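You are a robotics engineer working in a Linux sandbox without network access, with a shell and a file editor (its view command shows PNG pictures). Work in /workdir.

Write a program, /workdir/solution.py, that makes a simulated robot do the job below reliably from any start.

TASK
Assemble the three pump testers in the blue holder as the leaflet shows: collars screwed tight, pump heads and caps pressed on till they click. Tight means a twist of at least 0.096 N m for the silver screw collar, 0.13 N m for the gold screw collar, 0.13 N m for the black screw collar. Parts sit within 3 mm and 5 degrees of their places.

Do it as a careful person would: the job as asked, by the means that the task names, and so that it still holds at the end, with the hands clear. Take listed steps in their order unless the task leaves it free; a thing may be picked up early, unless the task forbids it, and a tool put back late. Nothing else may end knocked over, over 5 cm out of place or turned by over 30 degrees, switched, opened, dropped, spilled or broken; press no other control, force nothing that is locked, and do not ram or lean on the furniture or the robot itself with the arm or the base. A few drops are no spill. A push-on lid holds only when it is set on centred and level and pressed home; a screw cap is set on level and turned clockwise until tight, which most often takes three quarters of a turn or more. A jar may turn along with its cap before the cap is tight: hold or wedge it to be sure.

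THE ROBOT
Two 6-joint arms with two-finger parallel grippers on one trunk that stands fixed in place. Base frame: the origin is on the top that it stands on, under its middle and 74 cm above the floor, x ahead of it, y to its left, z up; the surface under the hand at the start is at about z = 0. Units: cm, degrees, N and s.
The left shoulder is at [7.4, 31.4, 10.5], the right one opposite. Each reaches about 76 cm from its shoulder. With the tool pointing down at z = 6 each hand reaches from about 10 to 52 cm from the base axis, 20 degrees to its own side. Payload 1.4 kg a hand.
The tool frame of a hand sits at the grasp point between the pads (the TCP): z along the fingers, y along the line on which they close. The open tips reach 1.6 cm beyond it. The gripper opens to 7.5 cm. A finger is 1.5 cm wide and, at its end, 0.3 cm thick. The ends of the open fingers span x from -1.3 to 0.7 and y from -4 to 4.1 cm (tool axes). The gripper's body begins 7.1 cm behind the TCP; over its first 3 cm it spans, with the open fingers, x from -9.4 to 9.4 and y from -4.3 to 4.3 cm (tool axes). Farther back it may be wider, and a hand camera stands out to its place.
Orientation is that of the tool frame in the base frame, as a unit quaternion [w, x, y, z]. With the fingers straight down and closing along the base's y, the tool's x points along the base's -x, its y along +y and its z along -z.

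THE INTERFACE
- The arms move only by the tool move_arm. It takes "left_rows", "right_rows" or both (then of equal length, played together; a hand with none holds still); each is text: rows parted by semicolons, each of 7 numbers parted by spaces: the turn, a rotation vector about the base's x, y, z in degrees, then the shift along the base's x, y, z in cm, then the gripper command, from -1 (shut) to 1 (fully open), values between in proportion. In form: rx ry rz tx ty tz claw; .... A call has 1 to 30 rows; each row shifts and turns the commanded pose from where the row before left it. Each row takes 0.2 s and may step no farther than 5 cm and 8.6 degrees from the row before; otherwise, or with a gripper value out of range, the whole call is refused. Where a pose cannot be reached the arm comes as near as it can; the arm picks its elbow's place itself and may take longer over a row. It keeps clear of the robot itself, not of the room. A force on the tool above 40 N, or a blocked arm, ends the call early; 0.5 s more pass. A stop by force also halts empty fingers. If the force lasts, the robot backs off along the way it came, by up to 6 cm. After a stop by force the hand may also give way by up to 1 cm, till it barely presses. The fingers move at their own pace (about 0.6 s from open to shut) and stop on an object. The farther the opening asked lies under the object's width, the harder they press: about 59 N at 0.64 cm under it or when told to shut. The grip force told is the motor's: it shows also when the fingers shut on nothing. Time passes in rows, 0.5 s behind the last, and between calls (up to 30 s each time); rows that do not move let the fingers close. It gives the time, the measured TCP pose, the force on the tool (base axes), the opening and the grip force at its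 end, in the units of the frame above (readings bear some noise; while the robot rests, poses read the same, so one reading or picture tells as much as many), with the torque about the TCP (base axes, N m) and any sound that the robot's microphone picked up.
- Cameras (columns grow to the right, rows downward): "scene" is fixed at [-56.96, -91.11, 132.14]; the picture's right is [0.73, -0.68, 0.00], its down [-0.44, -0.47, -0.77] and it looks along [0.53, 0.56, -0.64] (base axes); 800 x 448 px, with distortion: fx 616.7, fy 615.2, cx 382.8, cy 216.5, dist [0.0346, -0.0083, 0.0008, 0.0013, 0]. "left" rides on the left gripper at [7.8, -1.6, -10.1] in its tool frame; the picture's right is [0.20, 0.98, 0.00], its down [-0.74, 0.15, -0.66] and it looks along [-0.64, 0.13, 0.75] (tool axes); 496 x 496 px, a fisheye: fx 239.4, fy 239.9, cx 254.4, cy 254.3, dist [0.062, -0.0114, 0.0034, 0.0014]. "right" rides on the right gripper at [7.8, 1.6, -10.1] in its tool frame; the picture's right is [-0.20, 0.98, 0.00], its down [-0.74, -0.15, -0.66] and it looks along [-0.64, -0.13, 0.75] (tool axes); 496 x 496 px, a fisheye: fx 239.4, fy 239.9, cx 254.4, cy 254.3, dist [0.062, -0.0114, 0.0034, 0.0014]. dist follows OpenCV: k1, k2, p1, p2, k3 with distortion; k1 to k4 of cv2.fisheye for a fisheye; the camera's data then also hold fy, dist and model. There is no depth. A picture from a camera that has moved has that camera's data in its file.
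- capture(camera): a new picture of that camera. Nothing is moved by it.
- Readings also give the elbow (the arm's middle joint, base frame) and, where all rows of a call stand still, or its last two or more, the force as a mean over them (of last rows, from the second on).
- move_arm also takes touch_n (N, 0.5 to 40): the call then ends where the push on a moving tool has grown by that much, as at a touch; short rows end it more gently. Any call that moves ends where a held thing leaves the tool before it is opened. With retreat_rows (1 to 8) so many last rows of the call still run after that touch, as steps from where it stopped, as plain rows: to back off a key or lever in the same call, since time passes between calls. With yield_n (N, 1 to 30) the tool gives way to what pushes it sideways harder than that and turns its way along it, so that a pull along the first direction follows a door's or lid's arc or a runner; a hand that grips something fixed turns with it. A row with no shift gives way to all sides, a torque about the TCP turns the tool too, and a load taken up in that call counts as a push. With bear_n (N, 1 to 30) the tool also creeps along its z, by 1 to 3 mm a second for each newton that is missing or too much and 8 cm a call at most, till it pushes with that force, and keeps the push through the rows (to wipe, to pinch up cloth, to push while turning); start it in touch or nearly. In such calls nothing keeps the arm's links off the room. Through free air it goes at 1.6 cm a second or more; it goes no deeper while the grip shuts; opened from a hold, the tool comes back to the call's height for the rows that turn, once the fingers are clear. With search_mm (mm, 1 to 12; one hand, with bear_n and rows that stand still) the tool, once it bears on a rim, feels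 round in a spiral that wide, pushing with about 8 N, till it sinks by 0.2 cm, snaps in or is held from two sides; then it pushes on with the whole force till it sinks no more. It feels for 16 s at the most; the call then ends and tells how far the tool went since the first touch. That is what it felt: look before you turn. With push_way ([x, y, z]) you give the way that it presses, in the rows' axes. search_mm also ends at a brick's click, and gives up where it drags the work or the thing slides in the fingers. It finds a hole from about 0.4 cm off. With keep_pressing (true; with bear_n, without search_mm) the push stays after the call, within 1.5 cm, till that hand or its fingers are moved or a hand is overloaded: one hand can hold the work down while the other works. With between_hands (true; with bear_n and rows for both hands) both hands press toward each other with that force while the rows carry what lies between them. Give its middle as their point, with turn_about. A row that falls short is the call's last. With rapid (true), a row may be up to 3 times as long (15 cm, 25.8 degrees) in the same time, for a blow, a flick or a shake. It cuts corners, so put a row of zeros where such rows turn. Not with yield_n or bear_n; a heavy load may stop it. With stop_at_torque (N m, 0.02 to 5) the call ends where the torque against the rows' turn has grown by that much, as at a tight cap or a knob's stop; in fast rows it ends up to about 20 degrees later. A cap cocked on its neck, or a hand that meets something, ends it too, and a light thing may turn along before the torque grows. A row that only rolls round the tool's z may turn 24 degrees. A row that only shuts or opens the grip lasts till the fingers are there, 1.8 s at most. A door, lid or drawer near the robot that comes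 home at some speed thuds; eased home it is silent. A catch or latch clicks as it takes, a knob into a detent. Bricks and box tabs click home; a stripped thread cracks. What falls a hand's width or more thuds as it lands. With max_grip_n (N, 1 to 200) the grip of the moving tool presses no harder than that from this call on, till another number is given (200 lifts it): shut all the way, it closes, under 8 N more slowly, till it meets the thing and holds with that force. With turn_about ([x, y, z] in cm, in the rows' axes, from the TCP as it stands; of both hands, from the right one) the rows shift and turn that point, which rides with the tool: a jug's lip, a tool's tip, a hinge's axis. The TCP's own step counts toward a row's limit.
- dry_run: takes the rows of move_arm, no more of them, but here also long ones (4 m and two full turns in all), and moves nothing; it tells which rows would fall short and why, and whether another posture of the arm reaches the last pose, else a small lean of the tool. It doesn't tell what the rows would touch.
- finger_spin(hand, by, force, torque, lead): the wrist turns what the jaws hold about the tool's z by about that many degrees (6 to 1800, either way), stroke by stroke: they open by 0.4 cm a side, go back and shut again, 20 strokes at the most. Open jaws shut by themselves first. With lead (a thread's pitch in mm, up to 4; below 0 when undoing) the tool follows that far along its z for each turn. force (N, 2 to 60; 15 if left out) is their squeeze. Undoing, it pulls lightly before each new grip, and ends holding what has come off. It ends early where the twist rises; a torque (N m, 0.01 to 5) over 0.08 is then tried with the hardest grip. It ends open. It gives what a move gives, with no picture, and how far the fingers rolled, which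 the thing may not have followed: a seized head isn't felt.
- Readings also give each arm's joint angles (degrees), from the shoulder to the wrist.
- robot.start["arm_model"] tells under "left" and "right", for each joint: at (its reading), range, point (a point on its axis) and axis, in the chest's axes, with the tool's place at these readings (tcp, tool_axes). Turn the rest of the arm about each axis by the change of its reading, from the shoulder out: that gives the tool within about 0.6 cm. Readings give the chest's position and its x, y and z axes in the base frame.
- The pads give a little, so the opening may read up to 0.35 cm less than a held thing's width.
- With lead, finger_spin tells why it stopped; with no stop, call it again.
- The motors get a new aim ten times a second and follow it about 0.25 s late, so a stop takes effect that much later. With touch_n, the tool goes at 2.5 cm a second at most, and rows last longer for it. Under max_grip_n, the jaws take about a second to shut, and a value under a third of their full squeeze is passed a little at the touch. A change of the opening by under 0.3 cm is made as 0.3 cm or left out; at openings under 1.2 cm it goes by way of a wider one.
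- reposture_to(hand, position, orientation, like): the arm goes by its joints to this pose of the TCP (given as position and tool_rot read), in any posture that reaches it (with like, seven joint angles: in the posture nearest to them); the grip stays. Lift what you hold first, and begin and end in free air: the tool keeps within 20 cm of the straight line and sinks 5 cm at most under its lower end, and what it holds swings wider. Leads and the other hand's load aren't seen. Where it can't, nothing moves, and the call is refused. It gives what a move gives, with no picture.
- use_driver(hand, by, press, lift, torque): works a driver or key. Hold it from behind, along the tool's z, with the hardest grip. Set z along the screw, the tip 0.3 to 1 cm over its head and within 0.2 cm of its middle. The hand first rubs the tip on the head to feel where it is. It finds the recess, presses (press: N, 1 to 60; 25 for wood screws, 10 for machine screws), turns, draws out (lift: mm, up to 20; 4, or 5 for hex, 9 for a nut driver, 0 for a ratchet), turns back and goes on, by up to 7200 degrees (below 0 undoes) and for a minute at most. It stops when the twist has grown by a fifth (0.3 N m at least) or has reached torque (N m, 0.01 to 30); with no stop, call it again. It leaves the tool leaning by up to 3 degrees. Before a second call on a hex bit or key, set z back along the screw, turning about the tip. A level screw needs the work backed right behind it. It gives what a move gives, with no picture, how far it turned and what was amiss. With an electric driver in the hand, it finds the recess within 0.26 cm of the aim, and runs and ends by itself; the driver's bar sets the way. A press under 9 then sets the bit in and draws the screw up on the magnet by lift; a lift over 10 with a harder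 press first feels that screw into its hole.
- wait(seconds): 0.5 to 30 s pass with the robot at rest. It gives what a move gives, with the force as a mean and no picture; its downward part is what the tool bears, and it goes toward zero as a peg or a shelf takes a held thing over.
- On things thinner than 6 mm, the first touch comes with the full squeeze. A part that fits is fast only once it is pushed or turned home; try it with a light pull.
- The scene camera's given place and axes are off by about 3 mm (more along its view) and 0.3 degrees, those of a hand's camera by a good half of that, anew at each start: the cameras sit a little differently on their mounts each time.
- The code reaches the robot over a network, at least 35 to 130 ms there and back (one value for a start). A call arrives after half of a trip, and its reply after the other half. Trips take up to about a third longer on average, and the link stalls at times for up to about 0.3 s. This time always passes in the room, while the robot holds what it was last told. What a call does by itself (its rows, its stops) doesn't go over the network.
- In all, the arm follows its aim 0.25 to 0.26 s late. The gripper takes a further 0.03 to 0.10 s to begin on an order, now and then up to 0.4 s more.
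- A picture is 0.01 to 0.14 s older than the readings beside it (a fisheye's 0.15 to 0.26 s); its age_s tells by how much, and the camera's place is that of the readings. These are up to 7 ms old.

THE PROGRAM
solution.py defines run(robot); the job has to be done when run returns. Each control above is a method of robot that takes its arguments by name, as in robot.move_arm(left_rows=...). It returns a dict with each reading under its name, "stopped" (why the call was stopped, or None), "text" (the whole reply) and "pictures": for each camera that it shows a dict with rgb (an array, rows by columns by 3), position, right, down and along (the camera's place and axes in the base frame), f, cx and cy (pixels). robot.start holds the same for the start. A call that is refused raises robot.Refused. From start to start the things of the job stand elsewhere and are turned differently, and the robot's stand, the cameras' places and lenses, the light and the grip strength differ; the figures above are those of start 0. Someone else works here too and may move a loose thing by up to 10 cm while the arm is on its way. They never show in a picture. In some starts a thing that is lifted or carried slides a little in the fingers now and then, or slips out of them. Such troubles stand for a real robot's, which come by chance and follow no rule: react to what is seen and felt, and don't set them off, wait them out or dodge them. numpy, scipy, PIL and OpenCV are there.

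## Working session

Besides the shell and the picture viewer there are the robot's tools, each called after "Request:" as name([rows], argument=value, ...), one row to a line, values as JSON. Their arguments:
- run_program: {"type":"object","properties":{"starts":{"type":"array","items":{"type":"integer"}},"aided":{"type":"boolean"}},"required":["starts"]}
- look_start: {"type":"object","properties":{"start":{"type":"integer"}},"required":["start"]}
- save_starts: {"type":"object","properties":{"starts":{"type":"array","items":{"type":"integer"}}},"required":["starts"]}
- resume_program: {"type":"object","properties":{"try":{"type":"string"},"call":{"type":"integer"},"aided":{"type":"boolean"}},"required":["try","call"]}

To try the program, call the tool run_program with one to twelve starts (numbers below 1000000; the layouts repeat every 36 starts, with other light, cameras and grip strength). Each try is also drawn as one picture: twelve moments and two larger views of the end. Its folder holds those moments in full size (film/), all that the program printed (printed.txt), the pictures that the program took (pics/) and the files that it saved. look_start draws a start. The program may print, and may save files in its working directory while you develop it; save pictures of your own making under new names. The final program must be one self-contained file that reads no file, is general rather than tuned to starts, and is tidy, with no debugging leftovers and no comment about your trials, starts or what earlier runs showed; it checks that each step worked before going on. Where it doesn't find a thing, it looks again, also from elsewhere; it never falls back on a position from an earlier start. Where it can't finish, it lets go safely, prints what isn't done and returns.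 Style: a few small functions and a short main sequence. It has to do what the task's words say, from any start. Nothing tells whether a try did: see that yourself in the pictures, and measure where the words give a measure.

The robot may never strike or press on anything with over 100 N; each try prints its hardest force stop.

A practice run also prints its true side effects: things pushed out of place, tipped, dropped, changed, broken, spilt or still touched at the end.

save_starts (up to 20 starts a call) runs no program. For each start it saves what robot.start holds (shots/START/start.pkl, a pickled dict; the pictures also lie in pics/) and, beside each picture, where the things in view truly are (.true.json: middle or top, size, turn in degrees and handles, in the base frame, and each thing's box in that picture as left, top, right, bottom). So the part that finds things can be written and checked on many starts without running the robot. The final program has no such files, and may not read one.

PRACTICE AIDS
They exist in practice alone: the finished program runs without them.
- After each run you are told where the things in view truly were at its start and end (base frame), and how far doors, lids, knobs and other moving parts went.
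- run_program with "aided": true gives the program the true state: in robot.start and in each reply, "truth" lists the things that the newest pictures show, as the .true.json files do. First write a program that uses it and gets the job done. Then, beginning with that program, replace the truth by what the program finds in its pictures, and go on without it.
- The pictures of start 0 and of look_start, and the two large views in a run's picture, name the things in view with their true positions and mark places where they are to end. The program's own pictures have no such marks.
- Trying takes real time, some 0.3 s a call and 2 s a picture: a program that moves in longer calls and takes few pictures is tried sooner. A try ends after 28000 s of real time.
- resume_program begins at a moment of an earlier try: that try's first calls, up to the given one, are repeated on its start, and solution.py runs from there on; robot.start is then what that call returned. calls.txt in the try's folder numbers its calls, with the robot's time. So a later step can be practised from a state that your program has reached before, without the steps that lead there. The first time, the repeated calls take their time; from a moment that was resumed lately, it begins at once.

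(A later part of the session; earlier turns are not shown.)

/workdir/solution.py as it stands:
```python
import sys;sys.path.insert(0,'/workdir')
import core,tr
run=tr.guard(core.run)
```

```bash
cd /workdir && cat src/g_skills.py; cat tr.py
```

```text
# ---------------------------------------------------------------- taking a part

SQUEEZE = {"bottle": 35, "pump": 45, "collar": 55, "head": 55, "cap": 15}


def locate(cell, part, view):
    """Corrects a part's place from a close picture; tells whether the picture shows it."""
    hiding = cell.furniture() + cell.part_solids([part])
    reach = 1.5 if part.on_table else 0.7
    ranges, steps = [reach * MOTIONS[0], reach * MOTIONS[1]], [25, 25]
    if part.kind == "bottle" or abs(part.R[2, 2]) < 0.5:
        ranges, steps = ranges + [20 * DEG * MOTIONS[5]], steps + [9]
    seen, score = fit(part, view, ranges, steps, hiding)
    if score + 0.45 * paint_fit(seen, view) < 0.36:
        return False
    part.go(seen)
    orient(cell, part, [view])
    return True


def hover(cell, part, move, height):
    """Takes the open fingers over a part; gives the tool's pose for the grasp."""
    p, R = tool_pose(part, move.grasp, move.spin, move.pitch)
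    cell.tried.append((str(part), move.arm, p, R))
    move.arm.opening = move.grasp[1] + PLAY
    cell.go(move.arm, p + height * UP, R)
    return p, R


def approach(cell, part, move):
    """Brings the open fingers round a part; gives the picture from just above, and whether it showed the part."""
    arm, height = move.arm, min(part.rise, 5)
    planned = hover(cell, part, move, height)
    view = arm.look()
    if not (seen := locate(cell, part, view)) and part.on_table:
        raise part.lost("is not where it was")
    p, R = tool_pose(part, move.grasp, move.spin, move.pitch)
    if norm(p - planned[0]) > 1.2 or norm(log(R @ planned[1].T)) > 15 * DEG:
        raise Trouble(f"the {part} lies otherwise than thought")
    arm.settle(p + height * UP, R, 0.3, 2)
    arm.settle(p, R, 0.12, 3)
    if norm(arm.miss(p, R)[:3]) > 0.45:
        raise Trouble(f"the fingers are held up on their way to the {part}")
    return view, seen


def measure_hold(cell, arm, part, before):
    """Sees how a part sits in the fingers; the picture from before the grasp helps to tell the depth."""
    view = arm.look()
    p, R = arm.pose()
    level, across = unit(np.cross(UP, R[:, 1])), R[:, 1]
    centred = part.moved(sideways(across * ((p - part.middle) @ across)))
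    seen = fit(centred, view, [sideways(0.45 * level), sideways(0.12 * across)], (13, 3), cell.furniture())[0]
    along = (seen.p - centred.p) @ level
    slopes = [ray @ level / ray[2] for ray in p + R @ GRIP - [before.t, view.t]]
    best, up = np.linalg.lstsq([[1, -slopes[0]], [1, -slopes[1]], [0, 0.75]], [0, along, 0], rcond=None)[0]
    part.go(seen.moved(sideways((best - along) * level + up * UP)))
    arm.hold(part)


def pick(cell, part, move):
    """Grips a part and lifts it clear."""
    arm, rise = move.arm, part.rise
    view, seen = approach(cell, part, move)
    across = tool_pose(part, move.grasp, move.spin, move.pitch)[1][:, 1]
    arm.grip(0, SQUEEZE[part.kind])
    if not -0.5 < arm.width - move.grasp[1] < 0.2:
        raise Trouble(f"the fingers do not hold the {part}") if seen else part.lost("is gone", fell=True)
    if not part.engaged:
        part.go(part.moved(np.r_[0, 0, 0, np.cross(across, arm.pose()[1][:, 1])]))
        measure_hold(cell, arm, part, view)
        arm.shift(rise * UP)


def check_hold(cell, arm, view):
    """Sees whether the part has slid or swung in the fingers, and notes it if so."""
    part, (p, R) = arm.part, arm.pose()
    hiding = cell.part_solids([part])
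    swing = np.r_[np.cross(R[:, 1], part.middle - p - R @ GRIP), R[:, 1]]
    slide = 2.5 if part.kind == "bottle" else 1.2
    near = fit(part, view, [sideways(0.08 * R[:, 1]), 0.15 * MOTIONS[2], 1.5 * DEG * swing], (3, 5, 3), hiding)[1]
    seen, score = fit(part, view, [slide * MOTIONS[2], 24 * DEG * swing], (41, 25), hiding)
    if score < max(1.15 * near + 0.03, 0.28):
        return False
    part.go(seen)
    arm.hold(part)
    return True


# ---------------------------------------------------------------- seating a part

REST = {"bottle": 0, "pump": 0, "collar": 0.6, "head": 0.1, "cap": 0.1}  # above its seat, before it is fastened
HOPS = sorted(grid(range(-5, 6), range(-2, 3)) @ [(1, 0), (0.5, 0.87)], key=lambda hop: norm(hop * vec(1, 1.4)))[:23]
SCREWING_SQUEEZE = 21  # the fingers slip before the thread can come to harm


def as_seen(cell, view, part):
    """A part that is fixed to the holder, moved to where a picture shows the holder to be."""
    nudge, edges = fit_holder(cell, view, np.repeat([0.3 * DEG, 0.2], 3))
    Rc, t = nudged(view, nudge * (len(edges) > 25))
    return Part(part.kind, part.tester, view.t + view.R @ Rc.T @ (part.p - t), part.R)


def carry(cell, arm, goal):
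    """Takes the held part over a goal; gives the goal, spun to suit the hold."""
    for _ in range(3):
        score, spun = placing(cell, arm, goal)
        if score <= 0:
            raise Trouble(f"no room to put the {goal} down as it is held")
        cell.go(arm, *arm.bringing(spun, goal.rise))
        if not check_hold(cell, arm, arm.look()):
            return spun
    raise Trouble(f"the {goal} does not stay still in the fingers")


def height_over(arm, goal):
    return (arm.part.p - goal.p)[2]


def lower(arm, goal, floor):
    """Lowers the held part over a goal till it rests on something or gets to a floor; gives its height."""
    height, before = height_over(arm, goal), np.inf
    while floor < height < before - 0.25:
        arm.line(*arm.bringing(goal, max(height - 0.6, floor - 0.3)), 0.25, 0, FADE[4:])
        height, before = height_over(arm, goal), height
    return height


def beside(arm, goal, along, across):
    """A goal shifted toward the hand's camera and along the line on which the fingers close."""
    closing = arm.bringing(goal)[1][:, 1]
    return goal.moved(sideways(along * np.cross(UP, closing) + across * closing))


def room_over(cell, arm, goal, height):
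    p, R = arm.bringing(goal, height)
    return hold_room(cell, arm, goal, p[None], R[None], arm.width, 0.5)[0]


def gauge(cell, arm, goal):
    """The goal as it is seen from close by, at the height felt by touching the held part down beside the opening."""
    aside, height = goal.ledge()
    arm.settle(*arm.bringing(goal, height + 0.9), 0.3, 2)
    seen = as_seen(cell, arm.look(), goal)
    ledge = max((beside(arm, seen, 0, way * aside) for way in (1, -1)), key=lambda spot: room_over(cell, arm, spot, height))
    arm.settle(*arm.bringing(ledge, height + 0.9), 0.15, 2)
    error = lower(arm, ledge, height - 1) - height
    arm.line(*arm.bringing(ledge, height + error + 0.6), fade=[0])
    return seen.moved(sideways(error * UP)) if error > -1 else seen


def peck(arm, goal, gate, drop):
    """Lowers the held part gently from just above an edge."""
    arm.settle(*arm.bringing(goal, gate + 0.25 + drop / 3), 0.1, 2)
    lower(arm, goal, gate - 0.7 * drop)


def feel_in(cell, arm, goal, gate, drop, play):
    """Gets the held part past an edge, trying ever farther to the side; gives the goal as it was felt."""
    for k, hop in enumerate(hop for hop in HOPS if play * norm(hop) < 1.1):
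        aim = beside(arm, goal, *play * hop)
        peck(arm, aim, gate, drop)
        if height_over(arm, aim) < gate - drop / 2 or k % 4 == 1:
            check_hold(cell, arm, arm.look())
        if height_over(arm, aim) < gate - drop / 2:
            return aim
        if room_over(cell, arm, goal, gate) <= 0:
            raise Trouble(f"the {goal} has tilted in the fingers")
        arm.line(*arm.bringing(aim, gate + 0.25 + drop / 3), fade=[0])
    raise Trouble(f"the {goal} does not go in")


def insert(cell, arm, goal):
    """Lowers the held part till it rests in its seat; gives the seat as it was felt."""
    rest = REST[goal.kind]
    cell.tried.append((str(goal), arm, *arm.bringing(goal)))
    arm.grip(0, max(SQUEEZE[goal.kind], 36))
    seen = gauge(cell, arm, goal) if goal.kind != "pump" else None
    for gate in goal.gates():
        if goal.kind == "pump":
            arm.settle(*arm.bringing(goal, gate[0] + 0.9), 0.3, 2)
            seen = as_seen(cell, arm.look(), goal)
        felt = feel_in(cell, arm, seen, *gate)
    if lower(arm, felt, rest - 0.5) > rest + 0.45:
        arm.line(*arm.bringing(felt, rest), 0.5, 8)
    if height_over(arm, felt) > rest + 0.9:
        raise Trouble(f"the {goal} does not go all the way down")
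    return felt


def press(arm, goal):
    """Pushes the held part down harder and harder till it clicks."""
    p, R = arm.bringing(goal)
    for force in range(6, 43, 3):
        stopped = arm.push(vec(*p[:2], arm.pose()[0][2]), R, force)
        if "snap" in arm.reply["text"] or "click" in arm.reply["text"]:
            return
        if stopped:
            break
    raise Trouble(f"the {goal} does not click")


def stroke(arm, axis, p, R, start, end, twist):
    """Turns the gripped collar clockwise; gives the angle reached, and whether the collar withstands the twist."""
    angle, width, firm, wary = start, arm.width, 0, 0
    while angle > end + DEG and firm < 3 and arm.width > width - 0.3:
        ahead = max(angle - (4 if wary else 20) * DEG, end)
        arm.orbit(axis, p, R, angle, ahead, 2.5)
        angle, lag = ahead, (arm.aim - arm.motors - arm.bias)[5] * STIFFNESS[5]
        wary = 6 if min(lag, arm.moment[2]) > 0.17 else max(wary - 1, 0)
        firm += min(lag, arm.moment[2]) > twist
    return angle, firm >= 2


def screw(cell, arm, collar):
    """Turns the gripped collar, stroke by stroke, till it is tight; a stop that comes early is tried again."""
    arm.part, collar.engaged = None, True
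    (p, R), axis, width = arm.pose(), collar.p, collar.tester.collar
    angles = np.arange(-240, 241, 5) * DEG
    T = turn(2, angles)
    blocked = angles[hold_room(cell, arm, collar, axis + T @ (p - axis), T @ R, width, 0.6) < 0.4]
    last, first = blocked[blocked < 0].max() + 5 * DEG, blocked[blocked > 0].min() - 5 * DEG
    start, stops, limit = 0.0, 0, collar.turned + 1300 * DEG
    while collar.turned < limit and first - last > 30 * DEG:
        arm.grip(0, SCREWING_SQUEEZE + np.clip(collar.turned - 14.5, 0, 6))
        if not -0.5 < arm.width - width < 0.2:
            raise Trouble(f"the fingers do not hold the {collar}")
        end, tight = stroke(arm, axis, p, R, start, last, 0.1 + 1.4 * collar.tester.twist)
        sunk = 0.3 / (2 * np.pi) * np.diff(np.minimum(collar.turned + vec(0, start - end), 4 * np.pi))[0]
        collar.turned, p, stops = collar.turned + start - end, p - sunk * UP, tight * (stops + 1)
        if stops > (0 if collar.turned > 650 * DEG else 2):
            return
        arm.push(*arm.pose(), 0)
        arm.grip(width + PLAY)
        arm.orbit(axis, p, R, end, start := first)
        arm.settle(axis + turn(2, first) @ (p - axis), turn(2, first) @ R, 0.12, 3)
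    raise Trouble(f"the {collar} does not get tight")


def release(arm, part):
    """Eases off, opens the fingers and draws them up off the part."""
    arm.push(*arm.pose(), 0)
    arm.grip(arm.width + PLAY)
    arm.shift(min(part.rise, 4) * UP)


def confirm(cell, arm, part):
    """Checks that the part shows at its seat, if need be from other sides."""
    for _ in range(4):
        view = arm.look()
        ranges, hiding = [0.5 * MOTIONS[2], sideways(0.2 * view.R[:, 0])], cell.furniture() + cell.part_solids([part])
        seen, score = fit(as_seen(cell, view, part), view, ranges, (11, 5), hiding)
        if score > 0.26 and score + 0.45 * paint_fit(seen, view) > 0.37:
            return
        move = direct_move(cell, part)
        hover(cell, part, move, min(part.rise, 4))
        arm = move.arm
    raise part.lost("does not show at its seat", fell=True)


def seat(cell, arm, part):
    """Brings the gripped part to its seat and fastens it there."""
    goal = part.seated(cell)
    felt = part if part.engaged else insert(cell, arm, carry(cell, arm, goal))
    if part.kind == "collar":
        screw(cell, arm, part)
    elif part.kind in ("head", "cap"):
        press(arm, felt)
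    release(arm, goal)
    part.go(goal)
    confirm(cell, arm, part)
    part.done = True


def set_down(cell, arm, spot):
    """Stands or lays the held part on the table, or hangs a pump back in its rack."""
    part, spot = arm.part, carry(cell, arm, spot)
    if spot.on_table:
        arm.settle(*arm.bringing(spot, 0.6), 0.15, 3)
        lower(arm, spot, -1.5)
        spot = part.resting(part.middle, spot.R)
    else:
        insert(cell, arm, spot)
    release(arm, spot)
    part.go(spot)
"""dev tracing of core"""
import sys,time,pickle,copy,traceback,io
import numpy as np, core, dv, aid
from core import *
np.set_printoptions(linewidth=200,suppress=True,precision=2)
G=dict(cell=None,robot=None,shots=[],out=None)
def P(*a):
    r=G['robot']
    if G['out'] is None: G['out']=open('trace.txt','w')
    print(f'[{r.n} {r.clock:.0f}]',*a,file=G['out'],flush=True)
def B(*a):
    P(*a); print(f'[{G["robot"].n} {G["robot"].clock:.0f}]',*a,flush=True)
def caller(k=2): return sys._getframe(k).f_code.co_name
def off():
    T=G['robot'].truth; c=G['cell']
    if 'off' not in G and 'short dip tube pump' in T and c.leaflet is not None: G['off']=aid.true_holder(T)-c.holder*vec(1,1,0)
    return G.get('off',np.zeros(3))
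def terr(part,R=None):
    x=G['robot'].truth.get(aid.name(part))
    if not x or part.p is None: return ''
    d=np.array(x['centre'])-off()-part.middle
    s=f'T-B {d}'
    if R is not None: s+=f' (along {d@unit(np.cross(UP,R[:,1])):.2f} across {d@R[:,1]:.2f})'
    return s+f' tilt {x["tilt"]}/{np.degrees(np.arccos(np.clip(part.R[2,2],-1,1))):.0f}'+(' OLD' if x['n']<G['robot'].n-1 else '')
def wrap(owner,name,after=None,before=None):
    if 'db' in sys.modules: return
    f=getattr(owner,name)
    def g(*a,**k):
        c=caller()
        if before: before(c,*a,**k)
        r=f(*a,**k)
        if after: after(c,r,*a,**k)
        return r
    setattr(owner,name,g)
def light(cell):
    c=copy.copy(cell); c.views=[]; b=io.BytesIO(); dv.P(b).dump(c); return b.getvalue()
def a_look(c,v,arm):
    v.n=G['robot'].n
    G['shots'].append(dict(n=v.n,caller=c,cell=light(G['cell']),arm=arm.name,view={k:x for k,x in v.__dict__.items() if k not in('rgb','arm')},truth=copy.deepcopy(G['robot'].truth),off=off(),part=G.get('part')))
    P('look',c,arm.name)
wrap(Arm,'look',a_look)
FIT=core.fit
def a_fit(c,r,part,view,ranges,steps,hiding=()):
    if c in('orient',) or not hasattr(view,'n'): return
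    R=view.arm.pose()[1]; d=r[0].middle-part.middle
    P(f'  fit {c} {part} score {r[1]:.2f} paint {paint_fit(r[0],view):.2f} moved {d} rot {log(r[0].R@part.R.T)/DEG}',terr(r[0],R))
wrap(core,'fit',a_fit)
wrap(core,'orient',lambda c,r,cell,part,views:part.kind in('bottle','cap') and P(f'  orient {part} {part.sureness:.1f}'))
wrap(Arm,'settle',lambda c,r,arm,p,R,*a:P(f'   settle {c} {p} miss {arm.miss(p,R)[:3]} rot {arm.miss(p,R)[3:]/DEG} lines {G.pop("lines",0)} bias {arm.bias/DEG}'))
def a_line(c,r,arm,p,R,pace=0,force=0,*a,**k):
    if c=='settle': G['lines']=G.get('lines',0)+1
    elif c!='lower': P(f'   line {c} {p} f {force} miss {arm.miss(p,R)[:3]} rot {arm.miss(p,R)[3:]/DEG} F {arm.force} w {arm.width}',arm.reply.get('heard',''))
wrap(Arm,'line',a_line)
wrap(Arm,'push',lambda c,r,arm,p,R,force:P(f'   push {c} f {force} at {arm.pose()[0]} miss {arm.miss(p,R)[:3]} rot {arm.miss(p,R)[3:]/DEG} F {arm.force} w {arm.width}',arm.reply.get('heard','')))
wrap(Arm,'travel',lambda c,r,arm,p,R,s:P(f'   travel {arm.name} {p} miss {arm.miss(p,R)[:3]} q {arm.motors/DEG}'))
wrap(Arm,'grip',lambda c,r,arm,*a:P(f'   grip {c} {a} w {arm.width} f {arm.reply[arm.name+"_finger_force"]}'))
def a_orbit(c,r,arm,axis,p,R,a,b,force=0,**o):
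    T=turn(2,b); m=arm.miss(axis+T@(p-axis),T@R)
    P(f'    orbit {b/DEG:.0f} lag {(arm.aim-arm.motors-arm.bias)[5]*10:.2f} Mz {arm.moment[2]:.2f} miss {m[:3]} rot {m[3:]/DEG} F {arm.force} w {arm.width}')
wrap(Arm,'orbit',a_orbit)
def a_seen(c,r,cell,view,part):
    e=core.fit_holder(cell,view,np.repeat([0.3*DEG,0.2],3))[1]
    R=view.arm.pose()[1]; L=np.array([unit(np.cross(UP,R[:,1])),R[:,1],UP]); extra=''
    if 0:
        b=[x for x in cell.parts if x.kind=='bottle' and x.tester is part.tester][0]; b=b.placed(r.p-part.p,np.eye(3))
        f,sc=FIT(b,view,[sideways(0.4*L[0]),sideways(0.4*L[1])],(9,9),cell.furniture()+[s for x in cell.parts if x.tester is part.tester and x.kind==part.kind for s in x.solids()])
        extra=f'bottlefit {L@(f.p-b.p)} {sc:.2f}'
    G['as_seen']=r
    P(f'  as_seen {c} shift {L@(r.p-part.p)} edges {len(e)}',extra)
wrap(core,'as_seen',a_seen)
def b_pick(c,cell,part,m):
    G['part']=cell.parts.index(part); G['hops']=0; G['t']=G['robot'].clock
    n=G['robot'].n; dv.save(dict(cell=light(cell),n=n,truth=G['robot'].truth,off=off()),f'ck_{n}.pkl'); save()
    P(f'PICK {part} {m.arm.name} at {part.middle} grasp {part.grasps().index(m.grasp)} pitch {m.pitch/DEG:.0f} spin {m.spin/DEG:.0f} score {m.score:.2f}','RELAY '+str(m.goal.middle) if m.goal.on_table else '',terr(part))
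wrap(core,'pick',before=b_pick)
def rel(arm):
    part=arm.part; x=G['robot'].truth.get(aid.name(part))
    if not x: return ''
    R=arm.pose()[1]; L=np.array([unit(np.cross(UP,R[:,1])),R[:,1],UP])
    return f'TRUE {L@(np.array(x["centre"])-off()-part.seated(G["cell"]).middle)} tilt {x["tilt"]}'+(' OLD' if x['n']<G['robot'].n-1 else '')
def off_of(arm,goal):
    R=arm.pose()[1]; d=arm.part.p-goal.p
    return np.array([unit(np.cross(UP,R[:,1])),R[:,1],UP])@d
def a_peck(c,r,arm,goal,gate,drop):
    d=off_of(arm,goal); ok=d[2]<gate-drop/2; G['hops']+=not ok
    P(f'  PECK {goal} gate {gate:.2f} -> {d[2]-gate:.2f} {ok} at {off_of(arm,G["seen"])[:2]}',rel(arm))
wrap(core,'peck',a_peck)
wrap(core,'feel_in',before=lambda c,cell,arm,goal,*a:G.update(seen=goal))
def a_gauge(c,r,cell,arm,goal):
    G['e']=(r.p-G['as_seen'].p)[2]; P(f'  GAUGE {goal} e {G["e"]:.2f}',rel(arm))
wrap(core,'gauge',a_gauge)
def a_insert(c,r,cell,arm,goal):
    P(f'  INSERTED {goal} {arm.name} e {G.pop("e",0):.2f} at {off_of(arm,G["as_seen"])} hops {G["hops"]}',rel(arm))
wrap(core,'insert',a_insert)
wrap(core,'lower',lambda c,r,arm,goal,floor:P(f'   lower {c} -> {r:.2f} at {off_of(arm,goal)} F {arm.force}',rel(arm)))
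wrap(core,'measure_hold',lambda c,r,cell,arm,part,b:P(f'  HOLD {part} held {arm.held.p}',terr(part,arm.pose()[1])))
wrap(core,'check_hold',lambda c,r,*a:r and P('  SLID'))
def a_seat(c,r,cell,arm,part):
    P(f'DONE {part} hops {G["hops"]} time {G["robot"].clock-G["t"]:.0f}',terr(part))
    G.setdefault('sum',[]).append(f'{part.tester.bottle[0]}{part.kind[:2]}{G["hops"]}')
wrap(core,'seat',a_seat)
wrap(core,'search',before=lambda c,cell,part:P('SEARCH',part),after=lambda c,r,cell,part:P('FOUND',part,part.middle,terr(part)))
def a_explore(c,r,cell):
    P('holder',cell.holder,'off',off(),'leaflet',cell.leaflet,len(cell.views))
    for p in cell.parts: P('  ',p,None if p.p is None else p.middle,terr(p),'%.1f'%p.sureness)
wrap(core,'explore',a_explore)
wrap(Cell,'__init__',lambda c,r,cell,robot:G.update(cell=cell))
class Abort(Exception): pass
def cprint(*a):
    B(*a); G['troubles']=G.get('troubles',0)+a[0].startswith('Trying')
    if G['troubles']>G.get('most',6) or G['robot'].clock>2600: raise Abort
if 'db' not in sys.modules: core.print=cprint
def save(): pickle.dump(G['shots'],open('shots.pkl','wb'))
def guard(f):
    def run(robot):
        robot=G['robot']=dv.Spy(robot); robot.say=P; t=time.process_time()
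        try: f(robot)
        except Abort: B('DEV ABORT')
        except Exception: traceback.print_exc(file=sys.stdout)
        finally: dv.dump(robot); save(); B(*G.get('sum',[]),'cpu %.0f'%(time.process_time()-t))
    return run
def unlight(b,robot=None):
    class U(pickle.Unpickler):
        def persistent_load(s,i): return robot
    return U(io.BytesIO(b)).load()
def resume(path,robot):
    d=dv.load(path); robot.n=d['n']; robot.truth=d['truth']; G['off']=d['off']; G['cell']=unlight(d['cell'],robot); return G['cell']
```

```bash
cd /workdir && ls; ls -d */ | head -50; ls tries 2>/dev/null | tail; cat dv.py | head -80
```

```text
__pycache__
a.txt
aid.py
b.txt
build.sh
cal1.py
cell0.pkl
cell19.pkl
cell33.pkl
cell6.pkl
cell8.pkl
cell8r.pkl
cells
core.py
crop.py
db.py
dev.py
dev_solution.py
dv.py
edges.pkl
fake.py
geo.py
hold.py
j1.py
j2.py
j3.py
j4.py
j5.py
k1.py
k2.py
k3.py
k4.py
k5.py
k6.py
k7.py
k8.py
k9.py
kin.py
m1.py
m2.py
m3.py
m4.py
mkviews.py
mont.py
n1.py
n2.py
n3.py
n4.py
n5.py
n6.py
o1.txt
o2.txt
ov.py
pics
plotl.py
poses.pkl
poses2.pkl
runs
shots
shotsdb.py
solution.py
src
src_old1
src_old2
src_old3
src_old4
src_old5
start0
t1.py
t2.py
t3.py
t4.py
t5.py
t6.py
t7.py
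t8.py
t9.py
tr.py
truth.py
u1.py
u10.py
u11.py
u12.py
u13.py
u2.py
u3.py
u4.py
u5.py
u6.py
u7.py
u8.py
u9.py
v
views.pkl
w1.py
w10.pkl
w10.py
w11.py
w12.py
w13.py
w14.py
w15.py
w2.py
w3.py
w4.py
w5.py
w6.py
w7.py
w8.py
w9.py
xp.py
z1.py
z10.py
z2.py
z3.py
z4.py
z5.pkl
z5.py
z6.py
z7.py
z8.py
z9.py
__pycache__/
cells/
pics/
runs/
shots/
src/
src_old1/
src_old2/
src_old3/
src_old4/
src_old5/
start0/
v/
"""dev helpers: spy on the robot, checkpoints"""
import pickle, io, time, os, numpy as np
class Spy:
    def __init__(s, robot):
        s.robot=robot; s.start=robot.start; s.Refused=robot.Refused; s.n=0; s.log=[]; s.truth={}; s.clock=0; s.say=print
        s.note(robot.start)
    def note(s,r):
        t=r.get('truth')
        if t:
            for x in (t['things'] if isinstance(t,dict) else t): s.truth[x['name']]=dict(x,n=s.n)
        if 'clock' in r: s.clock=r['clock']
    def __getattr__(s,name):
        if name.startswith('__'): raise AttributeError(name)
        f=getattr(s.robot,name)
        def call(**k):
            r=f(**k); s.n+=1; s.note(r)
            s.log.append(dict(n=s.n,name=name,args=k,r={a:b for a,b in r.items() if a!='pictures'}))
            if name!='capture':
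                odd=[l for l in r['text'].split('\n') if l.strip() and not l.startswith(('left_','right_','chest','clock')) and 'joints allow' not in l and not l.startswith('stops so far')]
                if odd or r['stopped']: s.say('  !!','|'.join(odd),'| stopped:',r['stopped'])
            return r
        return call
class P(pickle.Pickler):
    def persistent_id(s,o): return 'robot' if isinstance(o,Spy) else None
    def reducer_override(s,o):
        if isinstance(o,np.ndarray) and o.dtype==np.float32 and o.ndim==3 and o.shape[2]==3 and o.shape[0]>400:
            import cv2
            return unpng,(cv2.imencode('.png',o.astype(np.uint8))[1].tobytes(),)
        return NotImplemented
def unpng(b):
    import cv2
    return cv2.imdecode(np.frombuffer(b,np.uint8),1).astype(np.float32)
def save(obj,path):
    with open(path,'wb') as f: P(f).dump(obj)
def load(path,robot=None):
    class U(pickle.Unpickler):
        def persistent_load(s,i): return robot
    with open(path,'rb') as f: return U(f).load()
def checkpoint(cell,name,**extra):
    r=cell.robot
    save(dict(cell=cell,n=r.n,truth=r.truth,**extra),f'ck_{name}.pkl')
    print(f'CHECKPOINT {name} call {r.n} clock {r.clock}',flush=True)
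def restore(path,robot):
    d=load(path,robot); robot.n=d['n']; robot.truth=d['truth']; return d
def dump(robot): pickle.dump(robot.log,open('log.pkl','wb'))
```

```bash
cd /workdir && ls runs | tail -5; ls runs/030*; for d in runs/030*/*/; do echo $d; grep -n "out of reach" $d/trace.txt | head -5; done
```

```text
027_start67
028_start67
029_start67
030_start37
030_start62
runs/030_start37:
calls.txt
ck_138.pkl
ck_178.pkl
ck_199.pkl
ck_238.pkl
ck_280.pkl
ck_323.pkl
ck_364.pkl
ck_464.pkl
ck_585.pkl
ck_607.pkl
ck_706.pkl
ck_762.pkl
ck_804.pkl
ck_818.pkl
ck_856.pkl
ck_908.pkl
ck_95.pkl
ck_959.pkl
ck_980.pkl
film
film.png
log.pkl
pics
printed.txt
shots.pkl
solution.py
trace.txt

runs/030_start62:
calls.txt
ck_1000.pkl
ck_142.pkl
ck_184.pkl
ck_224.pkl
ck_270.pkl
ck_313.pkl
ck_355.pkl
ck_456.pkl
ck_567.pkl
ck_576.pkl
ck_685.pkl
ck_725.pkl
ck_767.pkl
ck_853.pkl
ck_901.pkl
ck_919.pkl
ck_95.pkl
ck_980.pkl
film
film.png
log.pkl
pics
printed.txt
shots.pkl
solution.py
trace.txt
runs/030_start37/film/
runs/030_start37/pics/
runs/030_start62/film/
runs/030_start62/pics/grep: runs/030_start37/film//trace.txt: No such file or directory
grep: runs/030_start37/pics//trace.txt: No such file or directory
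grep: runs/030_start62/film//trace.txt: No such file or directory
grep: runs/030_start62/pics//trace.txt: No such file or directory
```

```bash
cd /workdir && for d in runs/030_start*; do echo $d; grep -n "out of reach" $d/trace.txt | cut -c1-420 | head -5; done; grep -n "snap\|click" runs/030_start62/trace.txt | cut -c1-300; awk '/PICK serum cap/{f=1} f' runs/030_start62/trace.txt | head -70 | cut -c1-230
```

```text
runs/030_start37
1041:[1027 1806]   !! left hand out of reach, approached as far as the arm can: row 2 (row 2: the arm would meet the robot's body; short by 0.5 cm and 1.0 degrees) | stopped: None
1078:[1062 1888]   !! left hand out of reach, approached as far as the arm can: row 2 (row 2: joint 4 at its end (1 is at the shoulder); short by 0.5 cm and 2.0 degrees) | stopped: None
runs/030_start62
775:[771 1330]   !! left hand out of reach, approached as far as the arm can: row 1 (row 1: the arm would meet the robot's body; short by 0.5 cm and 2.0 degrees) | stopped: None
782:[778 1342]   !! left hand out of reach, approached as far as the arm can: row 4 (row 4: the arm would meet the robot's body; short by 1.5 cm and 3.0 degrees) | stopped: None
1061:[1040 1860]   !! left hand out of reach, approached as far as the arm can: row 1 (row 1: the arm would meet the robot's body; short by 0.6 cm and 1.0 degrees) | stopped: None
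1065:[1042 1861]   !! left hand out of reach, approached as far as the arm can: row 2 (row 2: the arm would meet the robot's body; short by 1.0 cm and 2.0 degrees) | stopped: None
1070:[1045 1865]   !! left hand out of reach, approached as far as the arm can: row 1 (row 1: the arm would meet the robot's body; short by 2.3 cm and 7.0 degrees) | stopped: None
715:[720 1238]   !! heard: snap | stopped: None
716:[720 1238]    push press f 18 at [30.7  18.59 13.24] miss [ 0.05 -0.14  0.11] rot [-0.26 -0.11  0.04] F [-0.7 -1.1 14.1] w 1.52 snap
762:[762 1301]   !! heard: snap | stopped: None
763:[762 1301]    push press f 27 at [30.52 10.16 14.25] miss [ 0.17 -0.14  0.31] rot [-0.57 -0.3   0.32] F [ 2.2 -2.1 25.4] w 1.68 snap
850:[848 1460]   !! heard: snap | stopped: None
851:[848 1460]    push press f 30 at [30.71 27.32 11.61] miss [ 0.14 -0.44  0.18] rot [-1.46 -0.52 -0.07] F [ 3.8  0.9 30.2] w 1.35 snap
902:[896 1547]   !! heard: snap | stopped: None
903:[896 1547]    push press f 21 at [30.08 10.62 13.45] miss [ 0.64 -0.27  0.19] rot [-0.58 -1.62 -0.47] F [ 2.2  0.6 25.2] w 3.4 snap
989:[975 1726]   !! heard: snap | stopped: None
990:[975 1726]    push press f 15 at [29.87 17.62 12.49] miss [-0.1   0.11  0.22] rot [ 0.57 -0.3   0.06] F [ 0.7  1.9 16.1] w 3.05 snap
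1063:[1040 1860] Trying again: the serum cap does not click.
[980 1734] PICK serum cap left at [18.75 31.1   1.45] grasp 1 pitch -105 spin 180 score 0.41 RELAY [21.38 47.46  1.45] T-B [-0.01 -0.3  -0.05] tilt 90/90
[981 1754]    travel right [ 17.39 -47.58  22.25] miss [-0.07 -0.12 -0.38] q [-54.51 -42.79 119.49  56.08  90.41   2.1 ]
[982 1757]    travel left [19.46 31.29  6.31] miss [-0.54 -0.25 -0.23] q [ 10.9   -6.69 127.51  68.39  92.8   -6.8 ]
[984 1758] look approach left
[984 1758]   fit locate serum cap score 0.56 paint 0.73 moved [-0.28 -0.39  0.  ] rot [0.   0.   3.83] T-B [ 0.27  0.09 -0.05] (along -0.29 across 0.02) tilt 90/90
[984 1758]   orient serum cap 4.7
[985 1761]    settle approach [19.16 30.94  6.31] miss [ 0.09 -0.03 -0.23] rot [ 0.08 -0.05 -0.28] lines 1 bias [-0.18  0.6   0.32 -0.86 -0.11 -0.12]
[986 1765]    settle approach [19.16 30.94  2.31] miss [ 0.04 -0.01 -0.1 ] rot [ 0.17 -0.17  0.12] lines 1 bias [-0.23  0.58  0.42 -1.04 -0.15 -0.24]
[987 1767]    grip pick (0, 15) w 2.85 f 15.5
[989 1768] look measure_hold left
[989 1768]   fit measure_hold serum cap score 0.38 paint 0.15 moved [ 0.    0.02 -0.  ] rot [0. 0. 0.] T-B [ 0.27 -0.03 -0.04] (along -0.24 across -0.12) tilt 90/90
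[989 1768]   HOLD serum cap held [-1.99  0.02  0.47] T-B [ 0.27 -0.03 -0.05] (along -0.25 across -0.12) tilt 90/90
[990 1770]    line shift [19.14 30.94  6.42] f 0 miss [-0.12  0.03  0.2 ] rot [0.34 0.31 0.2 ] F [-1.4 -0.3 -1.1] w 2.85 
[991 1774]    travel left [21.77 46.87  6.42] miss [-0.18  0.29 -0.43] q [ 27.01  -8.38 128.22  57.9   77.3   79.3 ]
[993 1775] look carry left
[993 1775]   fit check_hold serum cap score 0.44 paint 0.15 moved [0.01 0.01 0.02] rot [-0.77 -0.53 -0.  ] T-B [-0.02 -0.07  0.13] (along -0.04 across -0.06) tilt 90/92
[993 1775]   fit check_hold serum cap score 0.44 paint 0.15 moved [ 0.   -0.    0.05] rot [-0.62 -0.43 -0.  ] T-B [-0.01 -0.06  0.1 ] (along -0.05 across -0.05) tilt 90/91
[994 1778]    settle set_down [21.77 46.87  3.02] miss [-0.13  0.03 -0.06] rot [ 0.42 -0.21  0.42] lines 1 bias [-0.19  0.25  0.95 -1.51 -0.41 -0.65]
[997 1784]    lower set_down -> -0.20 at [ 0.02 -0.03 -0.2 ] F [-2.9 -0.6  3.2] TRUE [22.53  4.08 -8.9 ] tilt 88
[998 1785]    push release f 0 at [21.75 46.85  2.31] miss [-0.02  0.   -0.07] rot [-0.05  0.09  0.03] F [ 1.9  2.8 -0.2] w 2.85 
[999 1786]    grip release (4.05,) w 4.05 f 0.2
[1000 1788]    line shift [21.73 46.84  6.31] f 0 miss [-0.06 -0.08  0.11] rot [-0.04 -0.12 -0.37] F [ 1.   1.2 -0.3] w 4.05 
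[1000 1788] PICK serum cap left at [21.34 47.46  1.45] grasp 0 pitch 55 spin 0 score 0.95  T-B [-0.   -0.16  0.05] tilt 90/90
[1001 1794]    travel left [20.43 48.79  6.18] miss [ 0.05 -0.   -0.07] q [ 78.69  19.09 109.31  72.22 115.01 -42.6 ]
[1003 1795] look approach left
[1003 1795]   fit locate serum cap score 0.57 paint 0.64 moved [ 0.12 -0.25  0.  ] rot [-0.  -0.  -0.7] T-B [-0.13  0.09  0.05] (along -0.15 across 0.05) tilt 90/90
[1003 1795]   orient serum cap 4.7
[1004 1798]    settle approach [20.57 48.55  6.18] miss [-0.04  0.08  0.18] rot [-0.36 -0.43 -0.02] lines 1 bias [ 0.11  0.58  0.43 -0.83 -0.1  -0.1 ]
[1005 1801]    settle approach [20.57 48.55  2.18] miss [0.04 0.09 0.06] rot [ 0.03 -0.07 -0.21] lines 1 bias [ 0.07  0.65  0.23 -0.7  -0.11 -0.02]
[1006 1804]    grip pick (0, 15) w 2.77 f 12.9
[1008 1805] look measure_hold left
[1008 1805]   fit measure_hold serum cap score 0.56 paint 0.63 moved [ 0.06 -0.03 -0.  ] rot [0. 0. 0.] T-B [-0.12  0.17 -0.05] (along -0.20 across 0.00) tilt 90/90
[1008 1805]   HOLD serum cap held [ 2.99 -0.03  2.91] T-B [-0.1   0.14 -0.05] (along -0.18 across 0.00) tilt 90/90
[1009 1807]    line shift [20.52 48.48  6.12] f 0 miss [-0.   -0.02  0.26] rot [ 0.5   0.09 -0.1 ] F [ 0.4  3.1 -0.7] w 2.77 
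[1010 1812]    travel left [30.3  27.03 17.82] miss [-0.02 -0.1  -0.16] q [ 15.99 -37.49 127.98  45.07 132.21  34.3 ]
[1012 1814] look carry left
[1012 1814]   fit check_hold serum cap score 0.52 paint 0.53 moved [ 0.05 -0.03 -0.05] rot [-1.83 -2.44  0.05] T-B [-0.4   0.11  0.09] (along 0.38 across -0.15) tilt 1/3
[1012 1814]   fit check_hold serum cap score 0.50 paint 0.53 moved [ 0.05 -0.04 -0.05] rot [-1.93 -2.57  0.05] T-B [-0.39  0.12  0.09] (along 0.39 across -0.14) tilt 1/3
[1013 1815]    grip insert (0, 36) w 2.75 f 31.5
[1014 1818]    settle gauge [30.3  27.03 17.22] miss [-0.06 -0.08 -0.09] rot [ 0.04 -0.27  0.31] lines 1 bias [-0.25 -0.12  0.92 -1.34 -0.49 -0.68]
[1016 1819] look gauge left
[1016 1819]   as_seen gauge shift [ 0.06  0.03 -0.11] edges 78 
[1017 1822]    settle gauge [30.96 27.99 17.1 ] miss [-0.02 -0.06 -0.03] rot [0.08 0.11 0.06] lines 1 bias [-0.41 -0.16  0.96 -1.39 -0.65 -0.84]
[1020 1828]    lower gauge -> 4.32 at [-0.35  0.32  4.32] F [0.9 0.4 1.7] TRUE [-0.05  1.35  4.3 ] tilt 2
[1021 1829]    line gauge [30.96 27.99 16.83] f 0 miss [-0.13  0.05  0.04] rot [-0.02 -0.06 -0.1 ] F [-0.8 -3.1 -0.2] w 2.75 
[1021 1829]   GAUGE serum cap e 0.02 TRUE [0.13 1.03 4.9 ] tilt 1
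[1023 1834]    settle peck [30.27 27.09 16.88] miss [ 0.02 -0.08  0.05] rot [-0.12 -0.25 -0.23] lines 2 bias [-0.28 -0.2   0.97 -1.28 -0.43 -0.65]
[1026 1840]    lower peck -> 3.08 at [0.04 0.06 3.08] F [-1.3 -1.5 -1.1] TRUE [ 0.34 -0.01  3.1 ] tilt 1
[1026 1840]   PECK serum cap gate 4.30 -> -1.22 True at [0.04 0.06] TRUE [ 0.34 -0.01  3.1 ] tilt 1
[1028 1841] look feel_in left
[1028 1841]   fit check_hold serum cap score 0.44 paint 0.46 moved [ 0.04 -0.   -0.06] rot [-0.93 -1.24  0.  ] T-B [-0.29  0.05  0.17] (along 0.27 across -0.13) tilt 1/2
[1028 1841]   fit check_hold serum cap score 0.42 paint 0.46 moved [-0.01  0.01 -0.02] rot [ 0.45  0.6  -0.  ] T-B [-0.25  0.04  0.13] (along 0.22 across -0.11) tilt 1/1
[1029 1844]    settle peck [30.27 27.09 13.98] miss [-0.01 -0.02 -0.01] rot [ 0.1   0.17 -0.06] lines 1 bias [-0.38 -0.14  0.91 -1.21 -0.53 -0.67]
[1033 1852]    lower peck -> 0.26 at [-0.09 -0.02  0.26] F [-0.2 -0.4 -0.8] TRUE [ 0.2  -0.03  0.3 ] tilt 1
[1033 1852]   PECK serum cap gate 1.40 -> -1.14 True at [-0.09 -0.02] TRUE [ 0.2  -0.03  0.3 ] tilt 1
[1035 1853] look feel_in left
[1035 1853]   fit check_hold serum cap score 0.44 paint 0.46 moved [ 0.05 -0.01 -0.06] rot [-1.47 -1.92 -0.  ] T-B [-0.25  0.12  0.19] (along 0.27 across -0.05) tilt 1/3
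[1035 1853]   fit check_hold serum cap score 0.45 paint 0.47 moved [-0.02  0.02 -0.05] rot [0.87 1.14 0.  ] T-B [-0.18  0.09  0.18] (along 0.20 across -0.04) tilt 1/1
[1036 1855]    lower insert -> 0.16 at [-0.23  0.05  0.16] F [0.6 1.  2. ] TRUE [-0.02  0.02  0.2 ] tilt 2
[1036 1855]   INSERTED serum cap left e 0.02 at [-0.23  0.05  0.18] hops 0 TRUE [-0.02  0.02  0.2 ] tilt 2
[1037 1856]    push press f 6 at [30.31 27.24 11.85] miss [-0.07 -0.18  0.22] rot [-0.39  0.41 -0.28] F [-0.2 -0.1  4.1] w 2.75 
[1038 1858]    push press f 9 at [30.17 27.25 11.64] miss [ 0.12 -0.2   0.22] rot [-0.57 -0.28 -0.31] F [1.3 0.2 7.4] w 2.75 
[1039 1859]    push press f 12 at [30.1  27.4  11.41] miss [ 0.22 -0.36  0.25] rot [-0.71 -0.7  -0.61] F [ 1.5 -0.4 12.1] w 2.75 
[1040 1860]   !! left hand out of reach, approached as far as the arm can: row 1 (row 1: the arm would meet the robot's body; short by 0.6 cm and 1.0 degrees) | stopped: None
[1040 1860]    push press f 15 at [30.05 27.37 11.39] miss [ 0.27 -0.33  0.03] rot [-0.72 -0.73 -0.54] F [ 2.   0.2 12.7] w 2.75 
[1040 1860] Trying again: the serum cap does not click.
[1041 1860]    push back_off f 0 at [30.14 27.28 11.36] miss [-0.13  0.1   0.02] rot [ 0.21  0.56 -0.2 ] F [-1.1  1.1 15.1] w 2.75 
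[1042 1861]   !! left hand out of reach, approached as far as the arm can: row 2 (row 2: the arm would meet the robot's body; short by 1.0 cm and 2.0 degrees) | stopped: None
[1042 1861]    line shift [30.14 27.28 17.86] f 0 miss [ 0.09 -0.06  6.46] rot [-0.07 -0.1  -0.07] F [ 1.8 -0.1  9.4] w 2.75 
[1044 1863] look back_off left
```

```bash
cd /workdir && for d in runs/029* runs/030*; do echo $d; ls -l --time-style=full-iso $d/solution.py $d/ck_*.pkl $d/film.png | awk '{print $7,$9}' | sort | sed -n '1p;2p;$p'; done; cat n6.py | head -40; python n6.py 030 2>&1 | tail -30
```

```text
runs/029_start67
00:00:00.000000000 runs/029_start67/film.png
15:19:52.259999447 runs/029_start67/solution.py
15:19:54.263576963 runs/029_start67/ck_836.pkl
runs/030_start37
00:00:00.000000000 runs/030_start37/film.png
15:36:32.278742609 runs/030_start37/solution.py
16:10:51.863196334 runs/030_start37/ck_980.pkl
runs/030_start62
00:00:00.000000000 runs/030_start62/film.png
15:36:32.141841915 runs/030_start62/solution.py
16:13:43.838482607 runs/030_start62/ck_1000.pkl
import re,sys,numpy as np
np.set_printoptions(precision=2,suppress=True,linewidth=200)
D={}
for run in sys.argv[1:]:
    e=0
    for l in open(f'runs/{run}/trace.txt'):
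        if 'PICK' in l: e=0; g=None
        m=re.search(r'lower gauge -> \S+ .*TRUE \[(.*?)\]',l)
        if m: g=float(m[1].split()[2])
        m=re.search(r'GAUGE \w+ (\w+) e (\S+)',l)
        if m: e=float(m[2])
        m=re.search(r'PECK \w+ (\w+) gate (\S+) -> (\S+) (\w+) at \[(.*?)\] TRUE \[(.*?)\]',l)
        if m and m[4]=='True': last=(m[1],e,*(np.array(m[5].split(),float)-np.array(m[6].split(),float)[:2]),*np.array(m[5].split(),float),g or 0)
        m=re.search(r'INSERTED.*hops (\d+)',l)
        if m: D.setdefault(last[0],[]).append(last[1:]+(int(m[1]),))
for k,v in D.items():
    v=np.array(v); print(k,len(v),'e %.2f+-%.2f'%(v[:,0].mean(),v[:,0].std()),'across %.2f+-%.2f'%(v[:,2].mean(),v[:,2].std()),'true ledge %.2f+-%.2f'%(v[:,5].mean(),v[:,5].std()),'hops',v[:,6].astype(int))
    if v[:,0].std()>0:
        c=np.polyfit(v[:,0],v[:,1],1); print('   along = %.2f e + %.2f  resid %.2f (raw %.2f+-%.2f)'%(*c,(v[:,1]-np.polyval(c,v[:,0])).std(),v[:,1].mean(),v[:,1].std()))
    else: print('   along %.2f+-%.2f'%(v[:,1].mean(),v[:,1].std()))
Traceback (most recent call last):
  File "/workdir/n6.py", line 6, in <module>
    for l in open(f'runs/{run}/trace.txt'):
             ~~~~^^^^^^^^^^^^^^^^^^^^^^^^^
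FileNotFoundError: [Errno 2] No such file or directory: 'runs/030/trace.txt'
```

```bash
cd /workdir && cat runs/030_start62/printed.txt | tail -5; ls runs/030_start62/pics | wc -l; wc -l runs/030_start62/calls.txt; python n6.py 030_start62 030_start37; ls -l --time-style=full-iso runs/030_start62/ck_*.pkl | awk '{print $7,$9}' | sort; df -h /workdir | tail -1; du -sh runs
```

```text
[1045 1865] Trying again: the left arm was stopped on its way: None.
[1050 1871] Trying again: the serum cap slipped out of the fingers.
[1135 2014] Stopping: the serum cap is not to be found.
[1138 2025] Not done: serum cap
[1138 2025] sbo1 fbo0 cbo0 spu0 fpu0 cpu0 fco1 cco3 sco2 fhe0 che0 she8 cca0 fca3 cpu 168
352
1138 runs/030_start62/calls.txt
bottle 6 e -0.15+-0.15 across 0.12+-0.09 true ledge 2.65+-0.05 hops [1 0 0 1 0 0]
   along = 1.17 e + -0.16  resid 0.08 (raw -0.33+-0.19)
pump 6 e 0.00+-0.00 across 0.03+-0.08 true ledge 0.00+-0.00 hops [0 0 0 0 0 0]
   along 0.04+-0.07
collar 6 e -0.30+-0.20 across 0.06+-0.14 true ledge 3.92+-0.04 hops [1 3 2 1 2 1]
   along = 0.93 e + 0.01  resid 0.05 (raw -0.27+-0.19)
head 6 e -0.28+-0.35 across -0.01+-0.21 true ledge 0.77+-0.07 hops [0 0 8 2 0 0]
   along = 0.43 e + -0.07  resid 0.06 (raw -0.19+-0.16)
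cap 6 e -0.03+-0.07 across 0.02+-0.07 true ledge 4.33+-0.05 hops [0 3 0 0 1 1]
   along = 1.17 e + -0.28  resid 0.12 (raw -0.32+-0.15)
15:39:06.858100430 runs/030_start62/ck_95.pkl
15:40:52.852556313 runs/030_start62/ck_142.pkl
15:42:21.300695481 runs/030_start62/ck_184.pkl
15:43:35.510425352 runs/030_start62/ck_224.pkl
15:44:52.378284174 runs/030_start62/ck_270.pkl
15:46:04.093008697 runs/030_start62/ck_313.pkl
15:47:15.181064247 runs/030_start62/ck_355.pkl
15:51:19.751838735 runs/030_start62/ck_456.pkl
15:55:50.901955719 runs/030_start62/ck_567.pkl
15:56:03.176926260 runs/030_start62/ck_576.pkl
16:00:05.438755530 runs/030_start62/ck_685.pkl
16:01:25.596924023 runs/030_start62/ck_725.pkl
16:03:06.054104536 runs/030_start62/ck_767.pkl
16:06:52.837234718 runs/030_start62/ck_853.pkl
16:09:19.690182596 runs/030_start62/ck_901.pkl
16:10:04.771339202 runs/030_start62/ck_919.pkl
16:12:58.950421339 runs/030_start62/ck_980.pkl
16:13:43.838482607 runs/030_start62/ck_1000.pkl
/dev/vda        252G  3.7G   78G   5% /
1.8G	runs
```

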